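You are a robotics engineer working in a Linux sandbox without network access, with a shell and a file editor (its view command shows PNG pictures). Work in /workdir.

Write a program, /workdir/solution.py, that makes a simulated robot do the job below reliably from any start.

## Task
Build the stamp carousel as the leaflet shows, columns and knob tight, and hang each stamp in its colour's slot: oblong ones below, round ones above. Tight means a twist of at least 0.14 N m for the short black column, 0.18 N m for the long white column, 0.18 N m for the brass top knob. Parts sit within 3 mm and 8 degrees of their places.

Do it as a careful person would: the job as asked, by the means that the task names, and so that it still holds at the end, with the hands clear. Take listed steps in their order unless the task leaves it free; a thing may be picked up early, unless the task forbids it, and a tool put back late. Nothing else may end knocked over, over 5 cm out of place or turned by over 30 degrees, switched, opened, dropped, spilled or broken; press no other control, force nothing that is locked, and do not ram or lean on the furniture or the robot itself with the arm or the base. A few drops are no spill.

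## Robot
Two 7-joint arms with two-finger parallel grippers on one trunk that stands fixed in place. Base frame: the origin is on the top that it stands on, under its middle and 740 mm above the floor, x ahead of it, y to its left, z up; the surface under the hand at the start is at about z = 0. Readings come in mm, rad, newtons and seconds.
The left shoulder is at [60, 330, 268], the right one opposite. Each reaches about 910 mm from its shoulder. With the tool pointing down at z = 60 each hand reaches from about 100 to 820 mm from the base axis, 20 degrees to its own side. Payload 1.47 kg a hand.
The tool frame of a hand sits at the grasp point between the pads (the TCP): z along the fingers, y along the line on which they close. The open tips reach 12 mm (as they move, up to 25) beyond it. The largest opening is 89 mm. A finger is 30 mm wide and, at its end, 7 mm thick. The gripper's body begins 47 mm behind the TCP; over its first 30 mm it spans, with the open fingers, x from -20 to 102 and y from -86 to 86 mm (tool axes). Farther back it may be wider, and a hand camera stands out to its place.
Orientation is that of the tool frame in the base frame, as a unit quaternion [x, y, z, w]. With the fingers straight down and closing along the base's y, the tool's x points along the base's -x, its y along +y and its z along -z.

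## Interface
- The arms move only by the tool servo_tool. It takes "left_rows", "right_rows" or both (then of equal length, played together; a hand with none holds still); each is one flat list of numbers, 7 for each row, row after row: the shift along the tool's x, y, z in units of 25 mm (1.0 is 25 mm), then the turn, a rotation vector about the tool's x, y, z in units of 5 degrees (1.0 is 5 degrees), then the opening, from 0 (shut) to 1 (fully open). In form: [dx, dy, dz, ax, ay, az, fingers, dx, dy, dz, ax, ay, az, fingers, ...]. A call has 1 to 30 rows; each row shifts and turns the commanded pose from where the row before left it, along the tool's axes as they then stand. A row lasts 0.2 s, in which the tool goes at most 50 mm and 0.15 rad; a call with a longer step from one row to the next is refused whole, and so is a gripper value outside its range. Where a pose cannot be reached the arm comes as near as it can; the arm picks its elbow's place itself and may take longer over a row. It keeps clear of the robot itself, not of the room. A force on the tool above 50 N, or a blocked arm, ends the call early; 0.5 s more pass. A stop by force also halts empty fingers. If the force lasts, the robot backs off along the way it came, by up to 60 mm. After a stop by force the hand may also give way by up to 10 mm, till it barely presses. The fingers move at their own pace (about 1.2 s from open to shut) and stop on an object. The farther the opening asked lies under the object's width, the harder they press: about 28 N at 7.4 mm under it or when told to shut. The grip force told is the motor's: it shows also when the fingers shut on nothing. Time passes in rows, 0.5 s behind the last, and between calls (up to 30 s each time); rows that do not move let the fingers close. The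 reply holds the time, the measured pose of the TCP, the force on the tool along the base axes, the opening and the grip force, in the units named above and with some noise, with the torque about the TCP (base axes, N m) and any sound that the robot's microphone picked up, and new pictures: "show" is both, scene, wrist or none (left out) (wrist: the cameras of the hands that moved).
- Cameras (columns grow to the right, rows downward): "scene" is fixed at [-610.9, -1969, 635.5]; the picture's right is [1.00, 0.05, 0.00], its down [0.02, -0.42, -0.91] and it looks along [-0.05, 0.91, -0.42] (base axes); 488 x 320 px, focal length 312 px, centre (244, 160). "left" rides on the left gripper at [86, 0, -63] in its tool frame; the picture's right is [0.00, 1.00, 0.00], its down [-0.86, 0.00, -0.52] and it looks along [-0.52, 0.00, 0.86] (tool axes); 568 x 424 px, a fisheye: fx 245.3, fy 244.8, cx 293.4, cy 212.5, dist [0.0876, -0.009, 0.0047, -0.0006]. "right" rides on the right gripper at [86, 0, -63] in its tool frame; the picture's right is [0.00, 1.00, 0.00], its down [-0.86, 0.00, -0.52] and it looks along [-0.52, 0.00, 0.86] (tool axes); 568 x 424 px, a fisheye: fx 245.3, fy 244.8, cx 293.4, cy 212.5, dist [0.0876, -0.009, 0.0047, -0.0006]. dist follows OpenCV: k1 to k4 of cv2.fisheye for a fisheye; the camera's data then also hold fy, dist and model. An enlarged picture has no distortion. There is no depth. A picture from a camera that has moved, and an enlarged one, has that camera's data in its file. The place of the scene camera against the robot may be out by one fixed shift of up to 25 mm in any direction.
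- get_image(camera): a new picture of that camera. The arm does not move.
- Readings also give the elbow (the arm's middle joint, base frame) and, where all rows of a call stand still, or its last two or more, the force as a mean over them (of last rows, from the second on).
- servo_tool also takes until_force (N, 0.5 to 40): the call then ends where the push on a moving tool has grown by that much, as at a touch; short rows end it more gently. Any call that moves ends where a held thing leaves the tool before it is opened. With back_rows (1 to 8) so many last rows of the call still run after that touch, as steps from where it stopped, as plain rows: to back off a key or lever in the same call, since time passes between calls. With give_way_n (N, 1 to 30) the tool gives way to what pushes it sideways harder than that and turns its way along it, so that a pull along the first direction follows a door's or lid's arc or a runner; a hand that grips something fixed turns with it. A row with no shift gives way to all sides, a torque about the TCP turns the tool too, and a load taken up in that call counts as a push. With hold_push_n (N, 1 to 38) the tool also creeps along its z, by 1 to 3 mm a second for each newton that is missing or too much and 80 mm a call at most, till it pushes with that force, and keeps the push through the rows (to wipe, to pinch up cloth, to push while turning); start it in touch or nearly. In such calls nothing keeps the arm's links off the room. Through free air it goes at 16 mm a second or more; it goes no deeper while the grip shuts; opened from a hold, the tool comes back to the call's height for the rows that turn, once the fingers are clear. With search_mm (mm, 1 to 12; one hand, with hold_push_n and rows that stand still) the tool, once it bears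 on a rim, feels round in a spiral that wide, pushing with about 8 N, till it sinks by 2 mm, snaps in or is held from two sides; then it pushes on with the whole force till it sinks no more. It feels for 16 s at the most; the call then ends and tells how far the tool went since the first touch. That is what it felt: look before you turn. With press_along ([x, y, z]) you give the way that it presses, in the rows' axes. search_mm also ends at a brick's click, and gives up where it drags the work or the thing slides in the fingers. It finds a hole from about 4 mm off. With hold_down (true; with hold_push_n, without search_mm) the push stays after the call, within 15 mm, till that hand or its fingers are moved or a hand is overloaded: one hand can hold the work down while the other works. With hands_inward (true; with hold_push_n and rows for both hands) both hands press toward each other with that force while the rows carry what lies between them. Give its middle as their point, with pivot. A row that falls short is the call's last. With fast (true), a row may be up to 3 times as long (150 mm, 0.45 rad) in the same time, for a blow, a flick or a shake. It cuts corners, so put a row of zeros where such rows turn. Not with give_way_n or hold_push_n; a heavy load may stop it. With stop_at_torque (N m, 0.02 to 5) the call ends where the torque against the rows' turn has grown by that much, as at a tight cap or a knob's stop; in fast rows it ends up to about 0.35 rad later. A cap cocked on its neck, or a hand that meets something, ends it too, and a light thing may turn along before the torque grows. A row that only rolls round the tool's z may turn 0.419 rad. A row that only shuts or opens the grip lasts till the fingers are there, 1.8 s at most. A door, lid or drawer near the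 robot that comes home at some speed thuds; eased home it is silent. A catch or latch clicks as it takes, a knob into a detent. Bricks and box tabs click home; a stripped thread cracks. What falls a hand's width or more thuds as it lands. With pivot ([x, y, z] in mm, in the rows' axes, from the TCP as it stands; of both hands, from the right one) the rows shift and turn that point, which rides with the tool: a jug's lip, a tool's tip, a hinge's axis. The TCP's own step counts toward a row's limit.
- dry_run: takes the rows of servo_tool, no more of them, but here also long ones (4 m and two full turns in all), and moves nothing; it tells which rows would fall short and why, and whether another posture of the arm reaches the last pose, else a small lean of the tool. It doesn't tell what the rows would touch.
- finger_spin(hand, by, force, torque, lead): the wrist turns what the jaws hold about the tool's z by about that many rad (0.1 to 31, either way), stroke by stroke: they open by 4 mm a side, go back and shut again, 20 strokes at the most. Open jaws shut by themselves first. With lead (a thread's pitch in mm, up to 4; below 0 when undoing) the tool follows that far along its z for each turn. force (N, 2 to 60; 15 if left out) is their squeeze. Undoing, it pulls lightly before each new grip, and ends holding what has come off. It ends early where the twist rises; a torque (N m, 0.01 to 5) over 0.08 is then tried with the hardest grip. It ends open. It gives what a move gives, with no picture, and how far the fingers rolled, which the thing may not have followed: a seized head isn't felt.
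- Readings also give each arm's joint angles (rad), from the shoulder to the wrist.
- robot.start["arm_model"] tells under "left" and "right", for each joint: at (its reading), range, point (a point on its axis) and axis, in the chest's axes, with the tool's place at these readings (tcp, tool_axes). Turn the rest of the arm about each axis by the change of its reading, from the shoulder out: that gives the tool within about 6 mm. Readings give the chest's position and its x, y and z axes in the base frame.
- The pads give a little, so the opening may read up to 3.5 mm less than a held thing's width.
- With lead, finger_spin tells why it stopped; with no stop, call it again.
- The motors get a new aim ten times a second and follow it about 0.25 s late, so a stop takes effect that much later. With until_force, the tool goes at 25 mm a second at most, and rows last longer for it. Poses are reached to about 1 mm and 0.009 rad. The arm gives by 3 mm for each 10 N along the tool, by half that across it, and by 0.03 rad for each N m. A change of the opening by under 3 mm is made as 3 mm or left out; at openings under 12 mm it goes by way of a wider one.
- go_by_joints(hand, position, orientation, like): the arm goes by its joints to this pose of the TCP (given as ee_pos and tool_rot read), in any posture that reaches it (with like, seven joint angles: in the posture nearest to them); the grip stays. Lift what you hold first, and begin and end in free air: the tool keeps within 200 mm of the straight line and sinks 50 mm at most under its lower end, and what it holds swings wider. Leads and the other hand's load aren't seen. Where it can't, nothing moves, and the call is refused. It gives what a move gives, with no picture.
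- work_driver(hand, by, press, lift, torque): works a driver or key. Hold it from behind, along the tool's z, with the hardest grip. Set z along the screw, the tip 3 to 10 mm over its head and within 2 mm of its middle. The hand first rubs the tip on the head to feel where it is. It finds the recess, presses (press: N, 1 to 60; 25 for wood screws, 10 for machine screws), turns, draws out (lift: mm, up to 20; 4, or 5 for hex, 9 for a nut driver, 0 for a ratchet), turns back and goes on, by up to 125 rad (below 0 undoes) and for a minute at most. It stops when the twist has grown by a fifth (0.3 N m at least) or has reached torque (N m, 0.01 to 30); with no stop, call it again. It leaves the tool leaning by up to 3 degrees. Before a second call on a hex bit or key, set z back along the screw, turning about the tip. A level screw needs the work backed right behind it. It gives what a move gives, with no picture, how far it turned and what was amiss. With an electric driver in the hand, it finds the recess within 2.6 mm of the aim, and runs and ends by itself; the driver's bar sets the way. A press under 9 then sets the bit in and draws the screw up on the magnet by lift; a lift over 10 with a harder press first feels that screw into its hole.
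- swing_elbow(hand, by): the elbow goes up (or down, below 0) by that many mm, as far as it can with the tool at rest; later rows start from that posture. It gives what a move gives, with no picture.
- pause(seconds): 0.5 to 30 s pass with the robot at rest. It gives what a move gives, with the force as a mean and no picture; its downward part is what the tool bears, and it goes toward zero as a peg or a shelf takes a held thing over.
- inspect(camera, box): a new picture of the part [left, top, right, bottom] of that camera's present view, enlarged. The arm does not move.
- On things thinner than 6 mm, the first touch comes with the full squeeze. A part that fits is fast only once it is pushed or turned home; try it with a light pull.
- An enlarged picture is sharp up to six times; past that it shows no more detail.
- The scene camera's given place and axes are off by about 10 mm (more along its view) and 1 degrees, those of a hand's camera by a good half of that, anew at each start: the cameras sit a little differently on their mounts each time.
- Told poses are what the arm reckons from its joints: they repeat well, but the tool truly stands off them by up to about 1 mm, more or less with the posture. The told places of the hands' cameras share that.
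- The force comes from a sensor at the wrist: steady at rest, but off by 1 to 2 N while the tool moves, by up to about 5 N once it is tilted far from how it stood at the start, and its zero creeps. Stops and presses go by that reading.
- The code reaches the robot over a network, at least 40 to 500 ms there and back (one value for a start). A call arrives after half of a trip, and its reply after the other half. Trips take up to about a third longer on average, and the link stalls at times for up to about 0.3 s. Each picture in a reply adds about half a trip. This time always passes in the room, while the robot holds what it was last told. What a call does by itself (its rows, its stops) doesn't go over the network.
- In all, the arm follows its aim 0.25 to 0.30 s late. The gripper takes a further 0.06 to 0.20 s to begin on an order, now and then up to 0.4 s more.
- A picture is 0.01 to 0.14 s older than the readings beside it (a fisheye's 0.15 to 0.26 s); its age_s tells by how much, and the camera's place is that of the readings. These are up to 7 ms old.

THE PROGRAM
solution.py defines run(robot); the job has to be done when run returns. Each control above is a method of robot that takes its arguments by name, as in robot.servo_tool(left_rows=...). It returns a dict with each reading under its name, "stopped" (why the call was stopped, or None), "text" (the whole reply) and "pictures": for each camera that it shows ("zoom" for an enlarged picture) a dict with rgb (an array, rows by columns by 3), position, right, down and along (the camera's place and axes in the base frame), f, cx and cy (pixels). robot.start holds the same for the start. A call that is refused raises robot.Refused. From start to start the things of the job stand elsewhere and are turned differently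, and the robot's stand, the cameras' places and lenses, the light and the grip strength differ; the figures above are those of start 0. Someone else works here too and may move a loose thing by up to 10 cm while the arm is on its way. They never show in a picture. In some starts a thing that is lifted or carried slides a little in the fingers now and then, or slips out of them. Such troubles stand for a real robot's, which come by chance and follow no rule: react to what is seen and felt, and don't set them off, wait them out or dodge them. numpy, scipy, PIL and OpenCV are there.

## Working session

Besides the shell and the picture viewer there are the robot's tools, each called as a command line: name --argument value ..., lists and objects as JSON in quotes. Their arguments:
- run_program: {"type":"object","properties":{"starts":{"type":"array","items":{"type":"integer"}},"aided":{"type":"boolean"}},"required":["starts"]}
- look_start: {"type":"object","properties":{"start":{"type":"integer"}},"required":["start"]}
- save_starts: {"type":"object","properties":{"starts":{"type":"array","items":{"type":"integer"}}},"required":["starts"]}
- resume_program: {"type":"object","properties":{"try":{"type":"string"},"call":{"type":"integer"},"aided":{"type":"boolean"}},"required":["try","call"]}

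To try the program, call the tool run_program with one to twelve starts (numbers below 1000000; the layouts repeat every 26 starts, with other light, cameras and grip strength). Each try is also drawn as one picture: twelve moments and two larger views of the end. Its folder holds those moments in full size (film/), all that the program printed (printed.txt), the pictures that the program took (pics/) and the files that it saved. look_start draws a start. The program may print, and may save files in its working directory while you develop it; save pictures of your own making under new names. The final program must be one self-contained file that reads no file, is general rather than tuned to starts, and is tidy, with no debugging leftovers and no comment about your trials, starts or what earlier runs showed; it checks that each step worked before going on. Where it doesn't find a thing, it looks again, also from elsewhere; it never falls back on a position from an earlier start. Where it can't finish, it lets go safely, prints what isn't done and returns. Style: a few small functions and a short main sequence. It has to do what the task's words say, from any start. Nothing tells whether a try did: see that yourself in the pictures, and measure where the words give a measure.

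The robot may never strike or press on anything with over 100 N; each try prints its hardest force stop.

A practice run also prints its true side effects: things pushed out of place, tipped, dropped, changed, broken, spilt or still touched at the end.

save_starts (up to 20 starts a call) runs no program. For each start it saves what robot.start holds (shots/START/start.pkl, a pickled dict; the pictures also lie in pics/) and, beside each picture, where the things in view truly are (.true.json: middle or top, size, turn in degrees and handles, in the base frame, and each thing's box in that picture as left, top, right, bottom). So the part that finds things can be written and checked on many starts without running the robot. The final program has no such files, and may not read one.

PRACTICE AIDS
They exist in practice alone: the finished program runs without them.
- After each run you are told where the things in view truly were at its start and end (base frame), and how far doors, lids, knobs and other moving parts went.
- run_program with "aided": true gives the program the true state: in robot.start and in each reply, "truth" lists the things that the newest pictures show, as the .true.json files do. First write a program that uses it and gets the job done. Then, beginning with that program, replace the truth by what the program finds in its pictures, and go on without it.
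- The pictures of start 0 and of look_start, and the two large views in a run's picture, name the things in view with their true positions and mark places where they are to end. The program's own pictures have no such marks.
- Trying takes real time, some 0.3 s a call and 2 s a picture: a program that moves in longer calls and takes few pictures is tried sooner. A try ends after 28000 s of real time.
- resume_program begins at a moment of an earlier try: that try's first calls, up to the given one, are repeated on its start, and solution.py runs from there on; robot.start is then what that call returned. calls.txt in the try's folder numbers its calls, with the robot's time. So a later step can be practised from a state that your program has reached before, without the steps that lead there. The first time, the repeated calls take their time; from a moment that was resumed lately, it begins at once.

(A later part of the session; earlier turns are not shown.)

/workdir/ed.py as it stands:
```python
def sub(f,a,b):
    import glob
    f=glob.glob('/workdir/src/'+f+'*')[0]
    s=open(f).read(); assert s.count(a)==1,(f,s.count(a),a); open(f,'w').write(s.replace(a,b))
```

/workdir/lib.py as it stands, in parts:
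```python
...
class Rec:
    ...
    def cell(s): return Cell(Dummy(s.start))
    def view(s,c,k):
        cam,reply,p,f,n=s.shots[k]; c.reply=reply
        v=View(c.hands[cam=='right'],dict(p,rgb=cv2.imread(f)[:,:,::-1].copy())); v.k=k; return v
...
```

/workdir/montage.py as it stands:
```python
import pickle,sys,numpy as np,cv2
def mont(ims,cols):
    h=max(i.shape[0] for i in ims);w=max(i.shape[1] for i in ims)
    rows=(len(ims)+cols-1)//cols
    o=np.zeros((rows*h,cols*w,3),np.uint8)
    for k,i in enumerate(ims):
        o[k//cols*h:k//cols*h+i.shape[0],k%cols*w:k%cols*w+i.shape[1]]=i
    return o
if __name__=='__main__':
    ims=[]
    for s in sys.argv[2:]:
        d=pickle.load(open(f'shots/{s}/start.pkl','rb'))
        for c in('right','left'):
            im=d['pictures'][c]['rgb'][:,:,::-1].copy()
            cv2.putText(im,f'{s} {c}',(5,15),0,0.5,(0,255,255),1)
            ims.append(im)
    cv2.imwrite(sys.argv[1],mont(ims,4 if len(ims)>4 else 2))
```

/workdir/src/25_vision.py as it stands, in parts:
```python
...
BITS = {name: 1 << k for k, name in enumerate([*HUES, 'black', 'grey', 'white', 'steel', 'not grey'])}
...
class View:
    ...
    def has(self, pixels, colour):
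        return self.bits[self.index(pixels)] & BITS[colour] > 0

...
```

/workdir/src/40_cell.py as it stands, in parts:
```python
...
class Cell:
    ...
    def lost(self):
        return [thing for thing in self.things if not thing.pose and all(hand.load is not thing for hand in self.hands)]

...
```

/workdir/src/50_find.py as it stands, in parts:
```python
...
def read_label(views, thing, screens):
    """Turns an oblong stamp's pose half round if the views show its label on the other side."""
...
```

```bash
cd /workdir && cat src/60_plan.py
```

```text
# ---------------------------------------------------------------- planning

ANGLES = np.radians(sorted(range(-165, 181, 15), key=abs))
EIGHTHS = np.radians([0, 45, -45, 90, -90, 135, -135])
LEANS, TILTS = (0, 0.26, -0.26, 0.47, -0.47, 0.62, -0.62), (0, 0.2, -0.2, 0.38, -0.38)
CARRY = 85  # the height at which fingers and loads pass over the things on the table
RUN_UP = 30  # from how far out a stamp is pushed
# What a grasp is asked for, in turn: the margin with which it leads on to the seat, if it has to; its leans, its own
# margin and the play beside each finger.
ANY_GRASP = [(None, LEANS[:1], 12, 9), (None, LEANS[:1], 6, 6), (None, LEANS[1:], 6, 6), (None, LEANS, 2, 4)]
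DIRECT_GRASP = [(8, LEANS[:1], 12, 9), (8, LEANS[:1], 6, 6), (8, LEANS[1:], 6, 6), (2, LEANS, 6, 6)]
BEST_GRASP = [*DIRECT_GRASP, *ANY_GRASP[:3], (2, LEANS, 2, 4), ANY_GRASP[3]]


class Pick:
    """How a hand goes about taking a thing."""

    def __init__(self, hand, thing, tool, width, play):
        self.hand, self.thing, self.width, self.opening = hand, thing, width, round(width + 2 * play)
        self.hold = tool.inverse() @ thing.pose
        top = (placed(thing.pose, thing.kind.balls) @ [0, 0, 1, 1]).max()
        self.back = max(top + 20, CARRY) - (tool @ [0, 0, fingertip(width)])[2]
        self.posture = None

    def tool(self, share=0.0):
        """The tool's pose at the thing as it now lies, or that share of the way back to where it hovers."""
        return (self.thing.pose @ self.hold.inverse()).nudged([0, 0, -share * self.back])


def at_tips(point, axes, width):
    """The tool's pose when its fingertips, shut on that width, are at the point."""
    return Pose(point, axes).nudged([0, 0, -fingertip(width)])


def grasps(hand, thing, leans, play):
    """Tool poses that take hold of a thing, each with the width closed on; the handiest come first."""
    kind, pose = thing.kind, thing.pose
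    if pose.axis[2] > 0.9:
        wish = pose.yaw if kind.labels else bearing(pose.p - hand.arm.shoulder)
        for shallow, lean, angle in product((1, 0)[:1 + thing.hangs], leans, ANGLES):
            aside = shallow * 14 * np.sin(lean)  # brings the thing toward the fingers' lower corners
            point = pose @ [0, 0, kind.tips + shallow * (15 - abs(aside)) * abs(np.sin(lean))]
            yield at_tips(point, down(wish + angle) @ turn(Y, lean), kind.width).nudged(aside * X), kind.width
        return
    floor = kind.lowest(pose) + 2.5 if kind.lowest(pose) > 5 else 0  # the fingertips keep farther off the carousel
    for lean, tilt, way, at in product(leans, TILTS[:1 if kind.labels else None], (-1, 1), kind.sides):
        axes, middle = down(bearing(way * pose.axis)) @ turn(X, tilt) @ turn(Y, lean), pose @ [0, 0, at]
        width = np.ptp(kind.parts[0].corners @ pose.R.T @ axes[:, 1])
        depth = middle[2] - floor - 1.5 - (width / 2 + play + 7) * abs(np.sin(tilt)) - 15 * abs(np.sin(lean))
        if depth > 2:
            yield at_tips(middle - depth * axes[:, 2] / axes[2, 2], axes, width), width


def can_be_offered(thing, hold):
    """Whether the load is held from the side, with its top away from the camera and free for the other hand."""
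    gripped_at = (hold.inverse() @ [0, 0, fingertip(thing.kind.width) - 11])[2]
    return hold.axis[0] < -0.8 and hold.axis[2] > -0.12 and gripped_at < thing.kind.tips - 11


def leads_to_seat(cell, pick, margin):
    """Whether a thing that is picked up so can be seated without being put down again."""
    hold = pick.hold
    case = pick.hand, pick.thing, margin, *np.rint(20 * hold.R[:, 0 if pick.thing.keyed else 2:]).flat
    if case not in cell.verdicts:
        cell.verdicts[case] = plan_seat(cell, pick.hand, pick.thing, hold, [margin])
    return cell.verdicts[case] or can_be_offered(pick.thing, hold)


def plan_pick(cell, thing, demands, extra=()):
    solids = Solids(cell.fixed(thing, thing.mounted and thing.support) + list(extra))
    for (onward, leans, margin, play), hand in product(demands, cell.nearest_hands(thing.pose.p)):
        for tool, width in grasps(hand, thing, leans, play):
            pick = Pick(hand, thing, tool, width, play)
            if not onward or leads_to_seat(cell, pick, onward):
                way = [pick.tool(1), pick.tool(0.5), tool, *(tool + shift for shift in way_out(cell, thing))]
                pick.posture = hand.reach(way, solids, hand_balls(pick.opening), margin)
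                if pick.posture is not None:
                    return pick
    return None


def crowds(cell, thing):
    """Whether a thing stands where the stamps go in, or could not be taken once the carousel is built."""
    distance, base = apart(thing.pose.p, cell.base.pose.p), cell.base.pose
    if thing.mounted or distance > 220:
        return False
    if thing.pose.axis[2] > 0.9 and distance < max(140, 110 + thing.kind.radius):
        return True
    return not plan_pick(cell, thing, ANY_GRASP[1:3], [(base + 78 * Z, (97, 36)), (base + 168 * Z, (68, 55))])


def choose_pick(cell, thing):
    """The pick of that thing, or of one that has to be put aside first."""
    others = sorted([other for other in cell.loose() if other is not thing and not other.mounted],
                    key=lambda other: apart(other.pose.p, thing.pose.p))
    crowding = [other for other in others if thing is not cell.things[1] and crowds(cell, other)]
    hemming = [other for other in others if apart(other.pose.p, thing.pose.p) < 130 + other.kind.radius]
    for choice in [*crowding, thing, *hemming]:
        pick = plan_pick(cell, choice, BEST_GRASP if choice is thing else ANY_GRASP)
        if pick:
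            if choice in hemming and choice not in crowding:
                cell.kept_clear.append((Pose(thing.pose.p), (130, 50)))
            return pick
    lose(thing)
    raise Trouble(f'no hand gets at the {thing.name}')


def tool_for(spot, rest, hold, yaw):
    """The tool's pose, facing that way, for its load to rest so at the spot."""
    tool = rest @ hold.inverse()
    return upright(spot, yaw - tool.yaw) @ tool


def seating_tool(thing, hold, yaw):
    return thing.place @ hold.inverse() if thing.keyed else tool_for(thing.place.p, Pose(), hold, yaw)


def way_in(thing):
    """The shifts from its place by which a thing comes to it, the farthest first."""
    out = thing.place.R[:, 0]
    mouth = (26 + thing.kind.parts[0].half[0]) * out + 14 * Z
    return [mouth + 31 * Z, mouth, 14 * Z] if thing.hangs else [50 * Z]


def way_out(cell, thing):
    """The shifts by which a thing is lifted clear: off its seat, out from under a disc, or just straight up."""
    if thing.mounted:
        return way_in(thing)[::-1]
    balls, axis = placed(thing.pose, thing.kind.balls), cell.base.pose.p
    cover = max([plate.kind.radius for plate in cell.plates() if plate.pose.p[2] > balls[:, 2].max()], default=-np.inf)
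    under = cover + 6 - (cdist(balls[:, :2], [axis[:2]])[:, 0] - balls[:, 3]).min()
    out = max(under, 0) * heading(bearing(balls[:, :3].mean(0) - axis))
    return [4 * Z, 4 * Z + out, CARRY * Z + out] if under > 0 else [CARRY * Z]


def held_well(thing, hold):
    """Whether a part to be screwed on is held along its axis, and any other part well above what it will rest on."""
    if thing.twist:
        return -hold.axis[2] > np.cos(0.08)
    corners = hold.inverse() @ [(x, 0, fingertip(thing.kind.width)) for x in (-15, 15)]
    return -hold.axis[2] > 0.75 and corners[:, 2].min() > thing.kind.tips - 2.5


def plan_seat(cell, hand, thing, hold, margins=(8, 1)):
    """The posture and pose from which a hand can seat a thing that it holds so, or None."""
    if not held_well(thing, hold):
        return None
    wish = thing.place.yaw if thing.hangs else bearing(thing.place.p - hand.arm.shoulder)
    solids, end = cell.solids(thing, thing.support), hand_balls(thing.kind.width + 9)
    for margin, angle in product(margins, ANGLES[:1 if thing.keyed else None]):
        tool = seating_tool(thing, hold, wish + angle)
        way = [tool + shift for shift in way_in(thing)] + [tool]
        if thing.twist:
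            way += [tool.nudged([0, 0, 0], [0, 0, roll]) for roll in (1, 2, 1, 0, -1, -2)]
        posture = hand.reach(way, solids, end, margin)
        if posture is not None:
            return posture, way[0]
    return None


def plan_push(cell, stamp):
    """The hand, posture and last pose for pushing in a stamp that hangs right, but short of its slot's end; or None."""
    place, off = stamp.place, stamp.place.inverse() @ stamp.pose
    if stamp.hangs and (np.abs(off.p) < [12, 3, 2]).all() and stamp.faces_right(stamp.pose):
        for quarter, hand, lean in product((0, 1, -1, 2), cell.nearest_hands(place.p), (0.26, 0.47, 0.62)):
            touch = place.nudged([11, 0, 54], lean * Y)
            tool = at_tips(touch @ [7 if quarter % 2 else 15, 0, 0], touch.R @ down(quarter * np.pi / 2), 0)
            posture = hand.reach([tool + RUN_UP * place.R[:, 0], tool], cell.solids(stamp), hand_balls(0), 3)
            if posture is not None:
                return hand, posture, tool
    return None


def plan_handover(cell, giver):
    """Where a hand offers its load, low and over a clear spot, and the postures of both arms for it; or None."""
    if not can_be_offered(giver.load, giver.hold):
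        return None
    solids, axes = cell.solids(), frame(np.array([0, -giver.side, -1]), np.array([0, giver.side, -1]))
    spots = np.array(list(product((250, 330, 410), range(-200, 201, 50), (170, 230, 300))))
    costs = [spot[2] + abs(spot[1]) / 4 - min(200, apart(spot, cell.base.pose.p)) for spot in spots]
    for spot in spots[np.argsort(costs)]:
        offer = Pose(spot, axes)
        first = giver.reach([offer, offer.nudged([0, 0, -60])], solids, giver.end_balls(), 25)
        if first is not None:
            tool, rival = taking_tool(giver.load, offer @ giver.hold), giver.berth(first, hand_balls(26)) - [0, 0, 0, 23]
            second = giver.other.reach([tool.nudged([0, 0, -75]), tool], solids, hand_balls(46), 25, rival)
            if second is not None:
                return offer, first, second
    return None


def taking_tool(thing, pose):
    return at_tips(pose @ [0, 0, thing.kind.tips], frame(-pose.axis, X), thing.kind.width)


def free_spots(cell, hand, radius, enough):
    """Spots on the table, at least 40 mm apart; roomy ones that both arms reach come first."""
    spots = cell.middle + np.mgrid[-175:176:25, -500:501:25, 0:1].reshape(3, -1).T
    taken = Solids(cell.fixed()[1:] + cell.kept_clear + [(cell.base.pose, (135, 50))])
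    room = taken.gap(np.c_[spots + 8 * Z, np.full(len(spots), radius)])
    reaches = cdist(spots[:, :2], [other.arm.shoulder[:2] for other in cell.hands])
    costs = (4 * (np.abs(reaches - 445) - 175).clip(0).sum(1) - 6 * room.clip(None, enough)
             + np.linalg.norm(spots - hand.pose.p, axis=1) / 4 + RANDOM.uniform(0, 40, len(spots)))
    while room.max() > 8:
        spot = spots[np.argmin(np.where(room > 8, costs, np.inf))]
        room[np.linalg.norm(spots - spot, axis=1) < 40] = 0
        yield spot


def ways_down(cell, hand):
    """Postures above, and the tool's poses at, spots where a hand can put its load down standing or as it lay."""
    kind, standing = hand.load.kind, hand.hold.axis[2] < -0.75
    lay = hand.load.last_seen
    rest = Pose() if standing else lay - [*(lay @ [0, 0, kind.height / 2])[:2], kind.lowest(lay)]
    solids, end = cell.solids(), np.vstack([hand_balls(round(hand.width + 14)), hand.end_balls()])
    for spot in free_spots(cell, hand, *((kind.radius, 50) if standing else (kind.height / 2, 100))):
        for angle in EIGHTHS:
            tool = tool_for(spot, rest, hand.hold, bearing(spot - hand.arm.shoulder) + angle)
            posture = hand.reach([tool + CARRY * Z, tool + CARRY / 2 * Z, tool + 2 * Z], solids, end, 8)
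            if posture is not None:
                yield posture, tool
                if standing:
                    break


def plan_set_down(cell, hand):
    """A way to put the load down, if possible so that it can be taken straight to its seat from there."""
    thing, ways = hand.load, list(islice(ways_down(cell, hand), 40))
    for posture, tool in ways if thing.support.seated else ():
        thing.pose = tool @ hand.hold
        pick, thing.pose = plan_pick(cell, thing, DIRECT_GRASP[1:]), None
        if pick:
            return posture, tool
    if not ways:
        raise Trouble(f'there is no room to put the {thing.name} down')
    return ways[0]
```

```bash
cd /workdir && cat src/70_steps.py src/80_main.py
```

```text
# ---------------------------------------------------------------- the steps of the job

PITCH = 1.25
GIVEN_UP = 9  # as a count of misfits: the load is to be let go wherever it next touches down
COLUMN_TORQUE, KNOB_TORQUE = 0.35, 0.25  # the columns get more, so that they do not turn on when the knob is tightened


def make_room(cell):
    """Draws the base a little away from an arm's foot if it stands too close to that for every slot to be reached."""
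    base, solids = cell.base, Solids(cell.fixed(cell.base)[1:])
    away = base.pose.p - cell.nearest_hands(base.pose.p)[0].arm.shoulder
    if np.hypot(*away[:2]) > 230 or not (pick := plan_pick(cell, base, ANY_GRASP[:2])):
        return
    shift = max((36 * heading(bearing(away) + angle) for angle in ANGLES[:7]),
                key=lambda shift: min(10, solids.gap(placed(base.pose + shift, BASE.balls)).min()))
    hand, cell.shaken = pick.hand, True
    go_to(pick)
    reach_for(pick)
    hand.grip(0)
    hand.slide(hand.aim + shift, speed=20, until_force=25)
    cell.move_carousel(base, base.pose + (hand.pose.p - pick.tool().p) * [1, 1, 0])
    hand.grip(pick.opening)
    hand.withdraw(CARRY)


def go_to(pick):
    pick.hand.other.park()
    pick.hand.grip(pick.opening)
    pick.hand.travel(pick.posture, pick.tool(1))


def reach_for(pick):
    pick.hand.slide(pick.tool(1))
    if pick.hand.slide(pick.tool(), until_force=3):
        raise Trouble(f'the fingers touched something on their way to the {pick.thing.name}')


def take(cell, pick):
    """Takes hold of a thing and, unless it is on its thread, lifts it clear."""
    hand, thing = pick.hand, pick.thing
    go_to(pick)
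    view = hand.look()
    check_target(cell, view, thing, 8)
    review(cell, view)
    reach_for(pick)
    check_target(cell, hand.look(), thing, 4)
    if apart(pick.tool().p, hand.pose.p) > 1.2:
        hand.slide(hand.aim + (pick.tool().p - hand.pose.p) * [1, 1, 0])
    mounted, way = thing.mounted, way_out(cell, thing)
    hand.close_on(thing, thing.pose, pick.width)
    if mounted and thing.twist:
        tighten(cell, hand)
        return check_seat(cell, hand, thing)
    tool = hand.aim
    for shift in way:
        hand.slide(tool + shift, speed=40 if len(way) > 1 else 120)


def hand_over(cell, giver, offer, first, second):
    """Passes a thing that was picked up lying to the other hand, which takes it along its axis."""
    taker, thing = giver.other, giver.load
    giver.misfits += 1
    taker.park()
    giver.travel(first, offer)
    check_hold(cell, giver.look(), giver)
    pose = giver.pose @ giver.hold
    tool = taking_tool(thing, pose)
    taker.grip(thing.kind.width + 20)
    taker.travel(second, tool.nudged([0, 0, -75]))
    if taker.slide(tool, until_force=4):
        raise Trouble(f'the fingers touched something on their way to the {thing.name}')
    giver.feel()
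    taker.close_on(thing, pose, thing.kind.width, excess=9)  # if it is askew, it squares up once the giver lets go
    giver.load = None
    giver.grip(giver.width + 22)
    giver.withdraw(60)
    giver.park()


def set_down(cell, hand):
    thing = hand.load
    hand.other.park()
    posture, tool = plan_set_down(cell, hand)
    hand.travel(posture, tool + CARRY * Z)
    view, rest = hand.look(), tool @ hand.hold
    check_hold(cell, view, hand)
    review(cell, view)
    if (tool @ hand.hold).axis @ rest.axis < 0.97:
        raise Trouble(f'the {thing.name} has swung round in the fingers')
    if not hand.slide(tool + 22 * Z, until_force=3):
        hand.slide(tool - 6 * Z, speed=10, until_force=3)
    early = (hand.pose @ hand.hold).p[2] > rest.p[2] + 9
    if early and hand.misfits < GIVEN_UP:
        hand.misfits = GIVEN_UP
        cell.kept_clear.append((Pose(rest.p), (60, 50)))
        raise Trouble(f'something is in the way of the {thing.name}')
    hand.give_up_load()
    thing.pose = None if early else rest
    hand.grip(hand.width + 14)
    hand.withdraw(CARRY)


def seat(cell, hand, posture, above):
    """Brings the load to its place on the carousel and fits it there."""
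    thing = hand.load
    hand.other.park()
    hand.travel(posture, above)
    view = hand.look()
    check_hold(cell, view, hand)
    if thing.hangs or thing.twist:
        check_carousel(cell, view, thing.support)
    posture, above = plan_seat(cell, hand, thing, hand.hold) or (None, None)
    if above and alike(above, hand.pose) and np.abs(posture - hand.q)[:4].max() < 0.4:
        hand.slide(above)
        (hang if thing.hangs else screw_on if thing.twist else slip_on)(cell, hand, above - way_in(thing)[0])
        check_seat(cell, hand, thing)


def misfit(cell, hand):
    cell.shaken, hand.misfits = True, hand.misfits + 1
    return Trouble(f'the {hand.load.name} does not go into its place')


def feel_for_stud(hand):
    hand.rows([STILL] * 3, hold_push_n=10, search_mm=5, press_along=(hand.pose.R.T @ -Z).tolist())


def slip_on(cell, hand, tool):
    """Lowers a disc over the stud of its column, which has a thin tip and then a shoulder, and turns it true."""
    disc, touched = hand.load, hand.slide(tool - 5 * Z, speed=15, until_force=2.5)
    for _ in range(3):
        if hand.pose.p[2] > tool.p[2] + 4:
            feel_for_stud(hand)
    if not touched or hand.pose.p[2] > tool.p[2] + 10:
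        hand.slide(hand.aim + 40 * Z, speed=40)
        raise misfit(cell, hand)
    hand.give_up_load()
    if find_on_carousel(cell, [hand.look()], disc):
        spin = np.clip(wrap(disc.place.yaw - disc.pose.yaw), -0.25, 0.25)
        hand.slide(upright(disc.place.p, spin) @ (hand.pose - disc.place.p))
        disc.pose = disc.last_seen = upright(disc.pose.p, disc.pose.yaw + spin)
    hand.grip(hand.width + 14)


def screw_on(cell, hand, tool):
    """Lowers a part onto its stud and gives it a first turn; a light pull tells whether the thread has taken."""
    hand.slide(tool + 14 * Z, until_force=3)
    for retry in (False, True, True):
        if not hand.slide(hand.aim - 15 * Z, speed=8, until_force=3):
            break
        if retry:
            feel_for_stud(hand)
        hand.slide(hand.aim.nudged([0, 0, 0.2], 0.6 * Z))
        height = hand.pose.p[2]
        if hand.slide(hand.aim + 8 * Z, speed=5, until_force=3) and hand.pose.p[2] < height + 3:
            return tighten(cell, hand)
    raise misfit(cell, hand)


def tighten(cell, hand):
    """Spins the part home, and then tries it with the full grip for the twist that it holds."""
    thing = hand.load
    torque = KNOB_TORQUE if thing.kind is KNOB else COLUMN_TORQUE
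    hand.give_up_load()
    for _ in range(5):
        reply = cell.call('finger_spin', hand=hand.name, by=31, force=15, torque=torque, lead=PITCH)
        hand.aim, hand.opening = hand.pose, hand.width
        if reply and reply['stopped'] and holds_twist(hand, thing.twist + 0.04):
            thing.tight = True
            return
    raise Trouble(f'the {thing.name} does not get tight')


def holds_twist(hand, twist):
    """Grips the part and turns it on by a few small steps; tells whether it resists with that twist."""
    if hand.q[6] > 2.5:
        hand.slide(hand.aim.nudged([0, 0, 0], -0.5 * Z))
    opening, idle = hand.opening, hand.read('ft_torque')[2]
    hand.grip(0)
    for _ in range(8):
        hand.rows([(np.zeros(3), 0.035 * Z), STILL, STILL])
        if held := hand.read('ft_torque')[2] - idle >= twist:
            break
    hand.grip(opening)
    return held


def hang(cell, hand, tool):
    """Slides a stamp's neck in to the end of its slot, and lowers its head onto the disc."""
    (out, side, _), (above, mouth, inside) = hand.load.place.R.T, way_in(hand.load)
    for aside in np.outer([0, 2.5, -2.5], side):
        if hand.slide(tool + aside + mouth, until_force=3):
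            raise misfit(cell, hand)
        if not hand.slide(tool + aside + inside + 5 * out, speed=12, until_force=4):
            hand.slide(tool + aside + inside - 4 * out, speed=6, until_force=2.5)
        if (hand.pose.p - tool.p) @ out < 6:
            break
        hand.slide(tool + aside + mouth, speed=40)
    else:
        hand.slide(tool + above)
        raise misfit(cell, hand)
    rest = hand.pose - inside + 0.7 * out
    if not hand.slide(rest + 4 * Z, until_force=6):
        hand.slide(rest - 2 * Z, speed=8, until_force=2.5)
    hand.give_up_load()
    hand.grip(31)


def push_home(cell, hand, posture, tool, stamp):
    """Pushes a stamp to the end of its slot with a corner of the shut fingers."""
    clear = tool + RUN_UP * stamp.place.R[:, 0]
    hand.other.park()
    hand.grip(0)
    hand.travel(posture, clear)
    hand.slide(tool, speed=10, until_force=2.5)
    hand.slide(clear)
    stamp.last_seen = stamp.place
    check_seat(cell, hand, stamp)


def check_seat(cell, hand, thing):
    """Looks at a thing that was just let go at its place, and draws the hand back."""
    view = hand.look()
    hand.withdraw(thing.kind.height - thing.kind.tips + 30)
    if not find_on_carousel(cell, [view], thing) or not thing.seated:
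        cell.shaken = True
        if not thing.kind.is_plate:
            lose(thing)
        raise Trouble(f'the {thing.name} does not seem to sit right')
    if thing.twist:
        find_carousel(cell)
        cell.wound = thing.support.pose.yaw


def check_all(cell):
    """Looks the finished carousel over for stamps that have left their places and for threads that were turned back."""
    views = find_carousel(cell)
    for thing in cell.things:
        if thing.hangs and missing(cell, views, thing):
            lose(thing)
        elif thing.hangs:
            pose, quality = fit(views, thing, thing.pose, cell.screens(thing), IN_SLOT, thing.place.R)
            crept = (thing.place.inverse() @ pose).p[0]
            if quality > SURE and crept > SLOT_PLAY:
                thing.pose, thing.seated = thing.place.nudged(crept * X), False
        elif thing.kind is KNOB and wrap(thing.support.pose.yaw - cell.wound) > np.radians(4):
            thing.seated = thing.tight = False


# ---------------------------------------------------------------- the job

def advance(cell, thing):
    """Takes the next step toward having that thing seated."""
    hand, lost = cell.carrier(), [other for other in cell.lost() if other is thing or not other.sought]
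    if cell.shaken:
        find_carousel(cell)
    elif not hand and lost:
        locate(cell, lost[0])
    elif not hand and thing.kind.labels and thing.label < 0.8:
        find_label(cell, thing)
    elif not hand and (plan := plan_push(cell, thing)):
        push_home(cell, *plan, thing)
    elif not hand:
        take(cell, choose_pick(cell, thing))
    elif hand.load is thing and hand.misfits < 2 and (plan := plan_seat(cell, hand, thing, hand.hold)):
        seat(cell, hand, *plan)
    elif hand.load is thing and hand.misfits < 2 and (plan := plan_handover(cell, hand)):
        hand_over(cell, hand, *plan)
    else:
        set_down(cell, hand)


def back_off(cell):
    """Draws the hands back from whatever went wrong, the empty one first."""
    for hand in sorted(cell.hands, key=lambda hand: bool(hand.load)):
        if hand.rest is not None and hand.pose.p[2] < 340:
            if not hand.load and hand.opening == 0:
                hand.grip(hand.width + 14)
            hand.withdraw(40)


def attempt(cell, step, *arguments):
    """Runs a step; tells whether it went without trouble."""
    try:
        step(cell, *arguments)
        return True
    except Trouble as trouble:
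        print(f'Trying again: {trouble}.')
        return step is not back_off and attempt(cell, back_off) and False


def see_to(cell, thing):
    """Works on a thing till it is seated or too much has gone wrong; tells whether it is seated."""
    steps = troubles = 0
    cell.kept_clear.clear()
    for hand in cell.hands:
        hand.barred.clear()
    while not thing.seated and steps < 40 and troubles < 15:
        steps, troubles = steps + 1, troubles + (not attempt(cell, advance, thing))
    return thing.seated


def build(cell):
    """Seats the things in their order, till all are there at a last look or one cannot be seated."""
    for _ in range(3):
        if not all(see_to(cell, thing) for thing in cell.things):
            return
        if attempt(cell, check_all) and all(thing.seated for thing in cell.things):
            return


def leave(cell):
    if cell.carrier():
        set_down(cell, cell.carrier())
    for hand in cell.hands:
        hand.park()


def run(robot):
    cell = Cell(robot)
    if any(attempt(cell, survey) for _ in range(3)):
        attempt(cell, make_room)
        build(cell)
        any(attempt(cell, leave) for _ in range(3))
    left = [thing.name for thing in cell.things if not thing.seated]
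    print('Not done: ' + ', '.join(left) if left else 'The carousel is built and all stamps hang in their slots.')
```

```bash
cd /workdir && cat ed.py bx.py && cat t86.py && cat t21.py | head -60
```

```text
def sub(f,a,b):
    import glob
    f=glob.glob('/workdir/src/'+f+'*')[0]
    s=open(f).read(); assert s.count(a)==1,(f,s.count(a),a); open(f,'w').write(s.replace(a,b))
import sys,glob,pickle,json
# usage: bx.py [stop=NAME] [run=RUN call=N] [multi=RUN:N,RUN:N] [exp=FILE] [final=1]
o=dict(a.split('=') for a in sys.argv[1:])
src=''.join(open(f).read() for f in sorted(glob.glob('src/*.py')))
if 'final' in o: open('solution.py','w').write(src); sys.exit()
if 'run' in o: o['multi']=o['run']+':'+o['call']
S={}
for item in o['multi'].split(',') if 'multi' in o else ():
    run,n=item.split(':'); d=sorted(glob.glob('runs/'+run))[-1]; state=pickle.load(open(d+'/states.pkl','rb'))[int(n)]
    rec=[r[2] for r in pickle.load(open(d+'/rec.pkl','rb')) if not isinstance(r[2],str)]
    start=json.loads(json.dumps({k:rec[0][k] for k in('arm_model','chest position')},default=lambda a:a.tolist()))
    r=next(r for r in rec[int(n)::-1] if 'left_ee_pos' in r); S[(r['t'],*map(float,r['left_ee_pos']),*map(float,r['right_ee_pos']))]=state,start
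open('solution.py','w').write(src+open('devlog.py').read()+f'STOP={o.get("stop")!r}\nSTATES={S!r}\nOPT={o!r}\n'+open('body.py').read()+(open(o['exp']).read() if 'exp' in o else ''))
# t86.py RUN name : label votes in the survey views
from lib import *
import sys
r,c,vs=surveyed(sys.argv[1]); t=thing(c,sys.argv[2]); S=c.screens(t); ims=[]
vs+=[r.view(c,int(k)-1) for k in sys.argv[3:]]
for v in vs:
    side=np.sign((v.eye-t.pose.p)@t.pose.R[:,0])
    face=t.pose@np.array([(10*side,y,z) for y in np.linspace(-13,13,9) for z in (5.5,8,10.5)]); px=v.project(face)
    size=np.linalg.norm(px[12]-px[14])*min(1,np.linalg.norm(px[1]-px[-2])/10)
    if v.shows(face,S).all() and abs((v.eye-t.pose.p)@t.pose.R[:,0])>30 and size>1:
        print(v.k,side,'size %.1f wood %.2f'%(size,v.has(px,'wood').mean()),'vote %.2f'%(side*(0.6-v.has(px,'wood').mean())*np.clip(size-1,0,4)))
        m=np.rint(px.mean(0)).astype(int); pad=lambda a:cv2.copyMakeBorder(a,30,30,30,30,0)[m[1]:m[1]+60,m[0]:m[0]+60]
        a,b=[cv2.resize(pad(x),None,fx=4,fy=4,interpolation=cv2.INTER_NEAREST) for x in (np.ascontiguousarray(v.rgb[:,:,::-1]),labelmap(v))]
        for u in px: cv2.circle(b,tuple(np.rint((u-m+30.5)*4).astype(int).tolist()),1,(255,0,255),-1)
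        ims.append(np.vstack([a,b]))
cv2.imwrite('v/a.png',np.hstack(ims))
S=Solids([i for i in c.fixed(*c.things[1:])]); ims=[]
for v in vs:
    side=np.sign((v.eye-t.pose.p)@t.pose.R[:,0])
    face=t.pose@np.array([(10*side,y,z) for y in np.linspace(-13,13,9) for z in (5.5,8,10.5)]); px=v.project(face)
    size=np.linalg.norm(px[12]-px[14])*min(1,np.linalg.norm(px[1]-px[-2])/10)
    if v.shows(face,S).all() and abs((v.eye-t.pose.p)@t.pose.R[:,0])>30 and size>1.3:
        print('unscreened',v.k,side,'size %.1f wood %.2f'%(size,v.has(px,'wood').mean()),'vote %.2f'%(side*(0.6-v.has(px,'wood').mean())*np.clip(size-1,0,4)))
        m=np.rint(px.mean(0)).astype(int); pad=lambda a:cv2.copyMakeBorder(a,30,30,30,30,0)[m[1]:m[1]+60,m[0]:m[0]+60]
        a,b=[cv2.resize(pad(x),None,fx=3,fy=3,interpolation=cv2.INTER_NEAREST) for x in (np.ascontiguousarray(v.rgb[:,:,::-1]),labelmap(v))]
        for u in px: cv2.circle(b,tuple(np.rint((u-m+30.5)*3).astype(int).tolist()),0,(255,0,255),-1)
        ims.append(np.vstack([a,b]))
cv2.imwrite('v/a.png',np.hstack(ims))
# t21.py RUN call[:caller] ... : overlay of the fits made right after these calls;  env H (half size), C (columns)
from lib import *
import sys
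ims=[]; H=int(os.environ.get('H',70)); C=int(os.environ.get('C',4)); S=max(1,round(1500/C/2/H))
want=[a.split(':') for a in sys.argv[2:]]
for n,caller,t,a,b,q,view,c in fits(sys.argv[1]):
    if any(w[0] in(str(n),'') and all(x in caller+t.name for x in w[1:]) for w in want):
        v=view()
        im=crop(v,[(t,b)] if not os.environ.get('N') else [],b@[0,0,t.kind.height/2],H,S).copy(); cv2.putText(im,f'{n} {caller[-8:]} {q:.2f}',(5,20),0,.6,(0,255,0),2); ims.append(im)
while len(ims)%C: ims.append(ims[0]*0)
cv2.imwrite('v/a.png',np.vstack([np.hstack(ims[k:k+C]) for k in range(0,len(ims),C)]))
```

```bash
cd /workdir && ls runs 2>/dev/null | tail -15; ls | head -150 | tr '\n' ' '; cat lib.py | head -80; cat lg.sh st.sh
```

```text
050_start97
050_start98
050_start99
051_start208
051_start209
051_start212
051_start222
051_start225
051_start226
051_start227
051_start228
051_start229
051_start230
051_start231
051_start232
ba.py body.py bx.py bx.sh cam.py devlog.py drop.py e.py e1.py e2.py e3.py e4.py e_arm.py ed.py exp_base.py found kin.py lg.sh lib.py lib0.py lib1.py m2.py meas.py mk.sh mkfound.py mock.py montage.py p1.py pics room0.py runs shots show.py solution.py src src_047 st.sh start0 t1.py t10.py t11.py t12.py t13.py t14.py t15.py t16.py t17.py t18.py t19.py t2.py t20.py t21.py t22.py t23.py t24.py t25.py t26.py t27.py t28.py t29.py t3.py t30.py t31.py t32.py t33.py t34.py t35.py t36.py t37.py t38.py t39.py t3b.py t4.py t40.py t41.py t42.py t43.py t44.py t45.py t46.py t47.py t48.py t49.py t5.py t50.py t51.py t52.py t53.py t54.py t55.py t56.py t57.py t58.py t59.py t6.py t60.py t61.py t62.py t63.py t64.py t65.py t66.py t67.py t68.py t69.py t7.py t70.py t71.py t72.py t73.py t74.py t75.py t76.py t77.py t78.py t79.py t8.py t80.py t81.py t82.py t83.py t84.py t85.py t86.py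 t87.py t88.py t9.py t_kin.py topview.py v vis0.py import glob,pickle,json,time,os
exec(''.join(open(f).read() for f in sorted(glob.glob('/workdir/src/*.py'))))
np.set_printoptions(precision=1, suppress=True, linewidth=200)
from montage import mont
class Dummy:
    class Refused(Exception): pass
    def __init__(s,start): s.start=start
def shot(n): return Cell(Dummy(pickle.load(open(f'/workdir/shots/{n}/start.pkl','rb'))))
def draw(view,things,scale=2):
    im=cv2.resize(view.rgb[:,:,::-1],None,fx=scale,fy=scale,interpolation=cv2.INTER_CUBIC)
    for t,pose in things:
        for part in t.kind.parts+t.kind.marks+t.kind.notches+t.kind.labels:
            _,px,_=view.outline(pose@part.corners)
            for u in px[view.framed(px)]: cv2.circle(im,tuple(np.rint((u+.5)*scale-.5).astype(int).tolist()),1,(255,0,255),-1)
    return im
PAL=dict(table=(150,140,110),steel=None,wood=(140,80,30),red=(255,0,0),orange=(255,140,0),yellow=(255,255,0),green=(0,170,0),teal=(0,220,220),blue=(0,0,255),purple=(170,0,220),grey=(120,150,190),white=(255,255,255),black=(0,0,0))
def labelmap(view):
    im=np.full(view.rgb.shape,90,np.uint8)
    for k,c in PAL.items():
        if c: im[view.bits&BITS[k]>0]=c[::-1]
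    im[(view.bits&BITS['white']>0)&(view.bits&BITS['grey']>0)]=(240,210,190)
    return im
def explain(h,q):
    tool,near,far=h.arm.body(q); end=placed(tool,h.end_balls()); every=np.vstack([near[-4:],far,end]); g=h.cell.solids().gap(every)
    it=h.cell.fixed(); k=int(np.argmin([Solids([i]).gap(every).min() for i in it]))
    return dict(q=q.round(2).tolist(),p=tool.p.round().tolist(),solid=round(g.min()),which=(k,int(g.argmin())),self1=round(ball_gap(end,near)),self2=round(ball_gap(far[-5:],near)+30),rival=round(ball_gap(every,h.other.berth())))
_route=Hand.route
def route_dbg(s,goal,m):
    r=_route(s,goal,m)
    if not r and m<18: os.environ.get('V') and print('ROUTE FAIL',s.name,explain(s,s.q),explain(s,goal),sep='\n  ')
    return r
Hand.route=route_dbg
class Rec:
    def __init__(s,run):
        s.dir=sorted(glob.glob(f'/workdir/runs/{run}'))[-1]; s.rec=pickle.load(open(s.dir+'/rec.pkl','rb'))
        s.files=sorted([f for f in glob.glob(s.dir+'/pics/*.png') if '/000_' not in f],key=lambda f:int(os.path.basename(f).split('_')[0]))
        s.files=s.files[len(s.files)-sum(len(r['pictures']) for _,_,r in s.rec[1:] if not isinstance(r,str)):]
        s.start=s.rec[0][2]; s.shots=[]; reply=s.start; k=0; n=0
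        for name,args,r in s.rec[1:]:
            if isinstance(r,str): continue
            n+=1
            if 'left_ee_pos' in r: reply=r
            for cam,p in r['pictures'].items():
                s.shots.append((cam,reply,p,s.files[k],n)); k+=1
        s.last=reply
    def cell(s): return Cell(Dummy(s.start))
    def view(s,c,k):
        cam,reply,p,f,n=s.shots[k]; c.reply=reply
        v=View(c.hands[cam=='right'],dict(p,rgb=cv2.imread(f)[:,:,::-1].copy())); v.k=k; return v
def truth(n):
    out={}
    for h in('left','right'):
        for t in json.load(open(f'/workdir/shots/{n%26}/pics/000_{h}.true.json'))['things']: out[t['name'].replace('slotted ','')]=t
    return out
def report(c,n,finds=None):
    T=truth(n); o=[]
    for t in c.things[1:]:
        s=f'{t.name:20s}'
        if t.pose is None: s+=' LOST'
        else:
            s+=f' {t.pose.p.round()} ax{t.pose.axis.round(1)}'
            if t.name in T:
                tr=T[t.name]; s+=f" err{(t.pose.p[:2]-tr['centre'][:2])}"
                if 'oblong' in t.name: s+=' dyaw %.0f lab %.1f'%(np.degrees(wrap(t.pose.yaw-np.radians(tr['yaw']-90))),t.label)
                if 'disc' in t.name: s+=' dyaw %.1f'%np.degrees(wrap(t.pose.yaw-np.radians(tr['yaw'])))
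        if finds: s+=' | '+' '.join('%.2f%s'%(r,'*' if p is t.pose else '' if p.axis[2]>.9 else 'L') for r,th,p in sorted(finds,key=lambda f:-f[0]) if th is t)
        o.append(s)
    return '\n'.join(o)
def crop(view,things,centre,half=60,scale=5,labels=False):
    u,v=np.rint(view.project(np.array(centre,float))).astype(int); k=int(half)
    im=draw(view,things,scale); pad=k*scale
    im=cv2.copyMakeBorder(im,pad,pad,pad,pad,0); u=int(np.clip(u,0,567)); v=int(np.clip(v,0,423))
    out=im[v*scale:(v+2*k)*scale,u*scale:(u+2*k)*scale]
    if labels:
        lm=cv2.copyMakeBorder(cv2.resize(labelmap(view),None,fx=scale,fy=scale,interpolation=0),pad,pad,pad,pad,0)
        out=np.hstack([out,lm[v*scale:(v+2*k)*scale,u*scale:(u+2*k)*scale]])
    return out
def prepare(run,mid=None):
    r=Rec(run); c=r.cell()
    if mid is None:
# lg.sh RUN from to : compact call log
awk -v a=$2 -v b=$3 '{ if ($1 ~ /^[0-9]+$/) n=$1; if (n>=a && n<=b) print }' runs/$1/log.txt | grep -v "get_image\|STATE" | sed "s, hardest press.*so far: [0-9]*,," | sed 's/{position: [^}]*}//; s/servo_tool //; s/go_by_joints/go/; s/until_force/uf/; s/stopped in row \([0-9]*\) ([a-z]* hand): TOUCH.*/TOUCH\1/; s/: /:/g; s/press_along[^]]*]//; s/,d:\[0.0,0.0,0.0\]//' | if [ -z "$T" ]; then sed 's/ T\[[^]]*\]//'; else cat; fi | cut -c1-${W:-170}
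# st.sh RUN : state number before the first take of each thing
awk '/# STATE/{n=$3} /# == take/{k=$4" "$5; if(!(k in s)){s[k]=1; printf "%s:%s  ", k, n}} END{print ""}' runs/$1/log.txt
```

```bash
cd /workdir && python3 - <<'E'
from ed import sub
sub('25',"""BITS['paper'], BITS['wood or paper'] = BITS['table'] | BITS['white'], BITS['wood'] | BITS['white']
""","""BITS['paper'], BITS['wood or paper'] = BITS['table'] | BITS['white'], BITS['wood'] | BITS['white']
BITS['wood in any light'] = BITS['wood'] | BITS['yellow'] | BITS['orange']
""")
sub('50',"(0.6 - view.has(pixels, 'wood').mean())","(0.55 - view.has(pixels, 'wood in any light').mean())")
sub('50',"""    finds = []
    for thorough in (False, True):
        screens = cell.screens()
""","""    finds, lost = [], cell.lost()
    for thorough in (False, True):
        screens = cell.screens()
""")
sub('50',"""                thing.pose, thing.label = pose, 0
                read_label(views, thing, cell.screens(thing))
    return finds
""","""                thing.pose, thing.label = pose, 0
    for thing in lost:
        if thing.pose:
            read_label(views, thing, cell.screens(thing))
    return finds
""")
sub('50',"thing.label = min(thing.label, 1)","thing.label = min(thing.label, 0.5)")
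E
sed -n 80,140p lib.py; W=150 sh lg.sh 051_start212 495 580 | head -110
```

```text
    if mid is None:
        for k in range(5):
            q,p=base_in(c,r.view(c,k))
            if q>.4: break
        mid=p.p[:2]
    c.middle=np.array([*mid,0.]); c.base.pose=Pose(c.middle)
    vs=[r.view(c,k) for k in range(len(r.shots))]
    ps=[calibrate(c,h,[v for v in vs if v.hand is h]) for h in c.hands]
    c.base.pose=ps[0]; c.hands[1].bias=ps[1].p-ps[0].p
    return r,c,vs
def thing(c,name): return next(t for t in c.things if name in t.name)
def load_state(c,s):
    U=lambda p: None if p is None else Pose(p[0],np.array(p[1]))
    c.middle=np.array(s['middle']); c.leaflet=np.array(s.get('leaflet') or c.middle+[219,-20,0])
    for t,(a,b,d,e,f) in zip(c.things,s['things']): t.pose,t.last_seen,t.seated,t.tight,t.label=U(a),U(b),d,e,f
    for h,(a,b,tc,d,e,f,g,i) in zip(c.hands,s['hands']):
        h.bias,h.mount,h.table_colour,h.aim,h.opening,h.load,h.hold,h.rest=np.array(a),np.array(b),np.float32(tc),U(d),e,f and c.things[f],U(g),np.array(i)
def states(run): return pickle.load(open(sorted(glob.glob(f'/workdir/runs/{run}'))[-1]+'/states.pkl','rb'))
def surveyed(run):
    r=Rec(run); c=r.cell(); S=states(run); n=min(k for k in S if isinstance(k,int)); load_state(c,S[n]); poses=[t.pose for t in c.things]
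    for t in c.things[1:]: t.pose=None
    vs=[r.view(c,k) for k in range(len(r.shots)) if r.shots[k][4]<=n]
    for t,p in zip(c.things,poses): t.pose=p
    return r,c,vs
def fits(run):
    "yields (caller, thing, before, after, q, view) for the close fits of a run"
    r=Rec(run); c=r.cell()
    for k,v in states(run).items():
        if not isinstance(k,int):
            load_state(c,v[7]); yield k[0],v[1],thing(c,v[2]),Pose(v[3][0],np.array(v[3][1])),Pose(v[4][0],np.array(v[4][1])),v[5],(lambda k=v[6]-1:r.view(c,k)),c
495 1017.4 L {n:1,o:46} p[314.7,109.1,205.9] F[-0.6,0.1,0.0] w46.4
# == check_seat small disc
498 1019.9 L {n:2,d:[-0.0,-0.0,-39.5],o:46} p[314.4,109.3,245.1] F[-0.7,0.1,-0.2] w46.4
# fit find_on_carousel small disc q0.54 d[0.  0.1 0. ] w[ 0.   0.  -0.2] at[312.8 106.8 176. ]
# fit find_on_carousel small disc q0.25 d[ 0.  -0.5  0. ] w[ 0.   0.  -2.9] at[312.2 106.7 176. ]
# == take brass knob left at [440.1 247.2   0. ] open 50 hold axis [0.0, 0.0, -1.0] d -12
499 1021.5 L {n:1,o:50} p[314.5,109.2,245.6] F[-0.7,0.0,-0.3] w50.4
500 1023.7 go L  p[391.8,163.2,239.9] F[-0.6,0.0,-0.1] w50.4 dq0.02 j[0.44,-0.34,0.02,2.35,0.01,1.13,-1.15]
501 1025.8 go L  p[440.8,247.1,109.2] F[-0.7,0.1,-0.1] w50.4 dq0.02 j[0.2,-0.07,0.02,2.5,0.0,0.72,-0.0]
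# fit check_target brass knob q0.78 d[2.5 2.5 0. ] w[0. 0. 0.] at[442.6 249.7   0. ]
504 1027.9 L {n:1,d:[1.9,-3.0,0.0],o:50} p[442.8,249.8,109.7] F[-0.5,-0.1,0.0] w50.4
505 1031.5 L {uf:3,n:3,d:[0.0,-0.0,74.0],o:50} p[442.0,249.9,35.1] F[-0.6,0.1,-0.1] w50.4
# fit check_target brass knob q0.75 d[0.8 0.9 0. ] w[0. 0. 0.] at[443.4 250.6   0. ]
508 1033.6 L {n:1,d:[0.9,-0.9,0.0],o:50} p[443.3,249.9,35.6] F[-0.5,0.1,0.1] w50.4
509 1035.3 L {n:1,o:0} p[443.5,250.1,35.4] F[0.0,-0.1,-0.1] w32.0
510 1036.6 L {n:4,d:[0.0,0.0,-85.0],o:0} p[443.9,250.3,120.6] F[-0.4,0.0,0.0] w0.0 stopped in row 4 (left hand):the held thing left the tool; the comm
# !! Trying again:the brass knob slipped out of the fingers.
# == back_off 
511 1038.3 L {n:1,o:14} p[444.0,250.5,120.3] F[-0.5,0.1,-0.1] w14.0
512 1039.3 L {n:2,d:[-0.0,0.0,-40.0],o:14} p[443.7,250.4,160.6] F[-0.6,0.2,-0.1] w14.0
# == locate brass knob
513 1042.8 go L  p[443.9,250.3,215.3] F[-0.5,0.2,-0.1] w14.0 dq0.04 j[0.25,-0.24,-0.04,2.33,-0.01,1.05,-2.35]
516 1046.7 go L  p[443.7,250.7,214.9] F[-0.5,0.1,-0.2] w14.0 dq0.04 j[0.16,-0.24,0.04,2.34,0.01,1.05,-0.8]
519 1050.6 go L  p[444.3,249.8,215.2] F[-0.4,0.0,0.0] w14.0 dq0.06 j[0.14,-0.24,0.06,2.33,0.02,1.05,0.77]
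522 1054.5 go L  p[443.7,250.2,215.1] F[-0.8,0.1,-0.1] w14.0 dq0.07 j[0.14,-0.24,0.06,2.34,0.02,1.05,2.34]
# search brass knob [493.1 105.4   0. ] ax[0. 0. 1.] yaw 0 lab 0.0 0.60* 0.60 0.57 0.56 0.56 0.56 0.55 0.54 0.53
# == take brass knob left at [493.1 105.4   0. ] open 50 hold axis [0.0, 0.0, -1.0] d 138
525 1057.7 L {n:1,o:50} p[443.6,250.2,215.1] F[-0.6,0.1,-0.4] w50.0
526 1059.2 go L  p[492.9,105.2,109.0] F[-0.8,-0.3,-0.1] w50.0 dq0.01 j[0.48,0.22,0.0,2.13,-0.0,0.8,2.88]
# fit check_target brass knob q0.59 d[-2.9  2.   0. ] w[0. 0. 0.] at[490.2 107.4   0. ]
529 1061.3 L {n:1,d:[3.5,-0.5,0.0],o:50} p[490.2,106.6,109.8] F[-0.6,0.0,0.0] w50.0
530 1065.0 L {uf:3,n:3,d:[0.0,-0.0,74.0],o:50} p[490.3,107.2,36.1] F[-0.7,0.1,0.1] w50.0
# fit check_target brass knob q0.63 d[ 0.7 -0.5  0. ] w[0. 0. 0.] at[490.9 106.9   0. ]
533 1067.7 L {n:1,o:0} p[490.4,107.5,36.4] F[0.3,-0.8,1.2] w31.6
534 1069.1 L {n:4,d:[0.0,0.0,-85.0],o:0} p[489.9,107.1,120.4] F[-0.4,0.3,-1.6] w31.6
# == seat brass knob left
535 1071.7 go L  p[406.6,92.5,372.9] F[-0.5,0.0,-1.6] w31.6 dq0.09 j[0.52,-0.19,0.08,1.83,0.01,1.5,1.43]
536 1074.1 go L  p[313.3,106.5,278.4] F[-0.4,0.3,-1.3] w23.2 dq0.01 j[0.71,-0.48,0.01,2.35,0.0,1.27,-0.0]
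# fit check_hold brass knob q0.63 d[ 0.4 -0.1  8.7] w[ 0.1  4.5 -0. ] at[314.7 105.6 233.4]
# fit check_carousel small disc q0.43 d[1.1 0.7 0. ] w[ 0.   0.  -0.2] at[313.9 107.5 176. ]
# == set_down brass knob left
539 1078.7 go L  p[241.7,42.7,250.4] F[-0.5,0.1,-1.5] w23.2 dq0.02 j[0.98,-0.42,0.03,2.38,0.01,1.23,-0.01]
540 1080.0 go L  p[167.5,-43.1,129.7] F[-0.5,0.3,-1.7] w23.2 dq0.05 j[1.24,-0.07,0.05,2.41,0.01,0.88,-0.01]
# fit check_hold brass knob q0.68 d[ 0. -0.  0.] w[ 0. -0.  0.] at[167.4 -41.   85.1]
543 1084.6 L {uf:3,n:3,d:[5.0,-0.1,62.8],o:0} p[167.9,-42.9,67.2] F[-0.4,0.1,-1.4] w23.2
544 1087.7 L {uf:3,n:15,d:[2.2,-0.0,27.9],o:0} p[168.1,-42.9,46.8] F[-0.5,-0.1,-0.2] w23.2 TOUCH13
545 1088.9 L {n:1,o:37} p[168.1,-42.9,46.7] F[-0.4,0.2,-0.1] w36.8
546 1090.2 L {n:3,d:[0.0,0.0,-85.0],o:37} p[169.4,-48.9,131.8] F[-0.4,0.0,-0.1] w36.8
# == take brass knob right at [167.6 -40.8   0. ] open 50 hold axis [-0.0, 0.0, -1.0] d -79
547 1092.6 go L  p[404.1,281.0,417.7] F[-0.3,0.2,-0.2] w36.8 dq0.00 j[0.09,-0.36,0.04,1.85,0.0,1.69,-0.01]
548 1094.6 go L  p[197.9,545.1,356.4] F[-0.4,0.3,0.0] w36.8 dq0.03 j[-0.97,-0.75,-0.02,2.3,-0.01,1.59,0.02]
549 1095.9 R {n:1,o:50} p[315.3,-352.9,356.2] F[-0.5,-0.7,0.8] w49.6
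550 1098.2 go R  p[167.5,-38.1,109.7] F[-0.4,-0.9,1.0] w49.6 dq0.04 j[1.18,-0.34,0.04,2.76,0.02,0.73,-0.01]
# fit check_target brass knob q0.61 d[-1.5  3.8  0. ] w[-0.  0.  0.] at[166.1 -37.    0. ]
553 1100.5 R {n:1,d:[3.0,-2.7,0.0],o:50} p[166.4,-34.8,110.0] F[-0.3,-0.8,0.8] w49.6
554 1104.1 R {uf:3,n:3,d:[0.0,-0.0,74.0],o:50} p[166.6,-35.0,35.6] F[-0.4,-0.6,0.7] w49.6
# fit check_target brass knob q0.49 d[0.2 0.4 0. ] w[-0.  0.  0.] at[166.3 -36.7   0. ]
557 1106.9 R {n:1,o:0} p[166.6,-35.0,35.7] F[-0.3,-1.0,0.8] w32.0
558 1108.3 R {n:4,d:[-0.0,-0.0,-85.0],o:0} p[166.7,-34.9,120.3] F[-0.2,-0.6,-0.9] w32.0
# == seat brass knob right
559 1109.8 go R  p[221.8,25.3,252.5] F[-0.2,-0.6,-0.9] w32.0 dq0.01 j[1.09,-0.28,0.04,2.26,0.02,1.17,-0.01]
560 1111.3 go R  p[313.5,107.9,277.4] F[-0.3,-0.7,-0.8] w32.0 dq0.02 j[1.03,0.1,0.02,1.78,-0.0,1.27,0.0]
# fit check_hold brass knob q0.61 d[-1.4  0.  -0.9] w[ 0.  12.6  0. ] at[314.4 109.6 243.5]
# fit check_carousel small disc q0.55 d[0.8 0.6 0. ] w[0.  0.  0.2] at[313.6 107.4 176. ]
# == set_down brass knob right
563 1115.0 go R  p[222.8,68.5,256.2] F[0.1,-0.7,-0.5] w32.0 dq0.09 j[1.09,-0.06,0.1,2.0,0.0,1.31,0.0]
564 1116.5 go R  p[143.8,-9.9,118.7] F[-0.4,-0.7,-0.8] w32.0 dq0.06 j[1.26,-0.12,0.06,2.48,0.01,1.01,-0.0]
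# fit check_hold brass knob q0.55 d[ 0.  -0.1  0. ] w[-0.  0. -0.] at[142.5 -15.9  84.7]
567 1121.2 R {uf:3,n:3,d:[14.0,-0.0,61.4],o:0} p[144.5,-10.1,55.9] F[0.0,-0.7,-0.6] w32.0
568 1124.3 R {uf:3,n:15,d:[6.2,-0.0,27.3],o:0} p[144.6,-9.5,36.9] F[-0.2,-0.7,0.9] w32.0 TOUCH13
569 1125.5 R {n:1,o:46} p[144.6,-9.5,36.9] F[-0.1,-0.7,0.8] w46.0
570 1126.9 R {n:3,d:[0.0,-0.0,-85.0],o:46} p[148.8,8.5,119.8] F[0.0,-0.6,0.7] w46.0
# == take brass knob right at [142.6 -15.8   0. ] open 50 hold axis [-0.0, -0.0, -1.0] d -79
571 1128.3 R {n:1,o:50} p[149.0,8.6,119.7] F[-0.1,-0.6,0.6] w50.0
572 1129.5 go R  p[143.1,-13.2,109.1] F[0.1,-0.7,0.7] w50.0 dq0.03 j[1.28,-0.28,0.03,2.71,0.02,0.72,-0.01]
# fit check_target brass knob q0.62 d[ 0. -3.  0.] w[-0. -0. -0.] at[142.6 -18.7   0. ]
575 1131.6 R {n:1,d:[-2.9,0.8,-0.0],o:50} p[142.9,-16.8,109.3] F[-0.2,-0.8,0.8] w50.0
576 1135.2 R {uf:3,n:3,d:[-0.0,0.0,74.0],o:50} p[143.4,-16.1,35.8] F[-0.1,-0.7,0.9] w50.0
# fit check_target brass knob q0.52 d[-0.1 -1.   0. ] w[-0. -0. -0.] at[142.5 -19.8   0. ]
579 1138.1 R {n:1,o:0} p[143.4,-16.5,35.6] F[-0.4,-0.5,1.1] w32.0
580 1139.5 R {n:4,d:[-0.0,-0.0,-85.0],o:0} p[142.7,-16.9,120.2] F[-0.2,-0.6,-1.0] w32.0
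# == seat brass knob right
```

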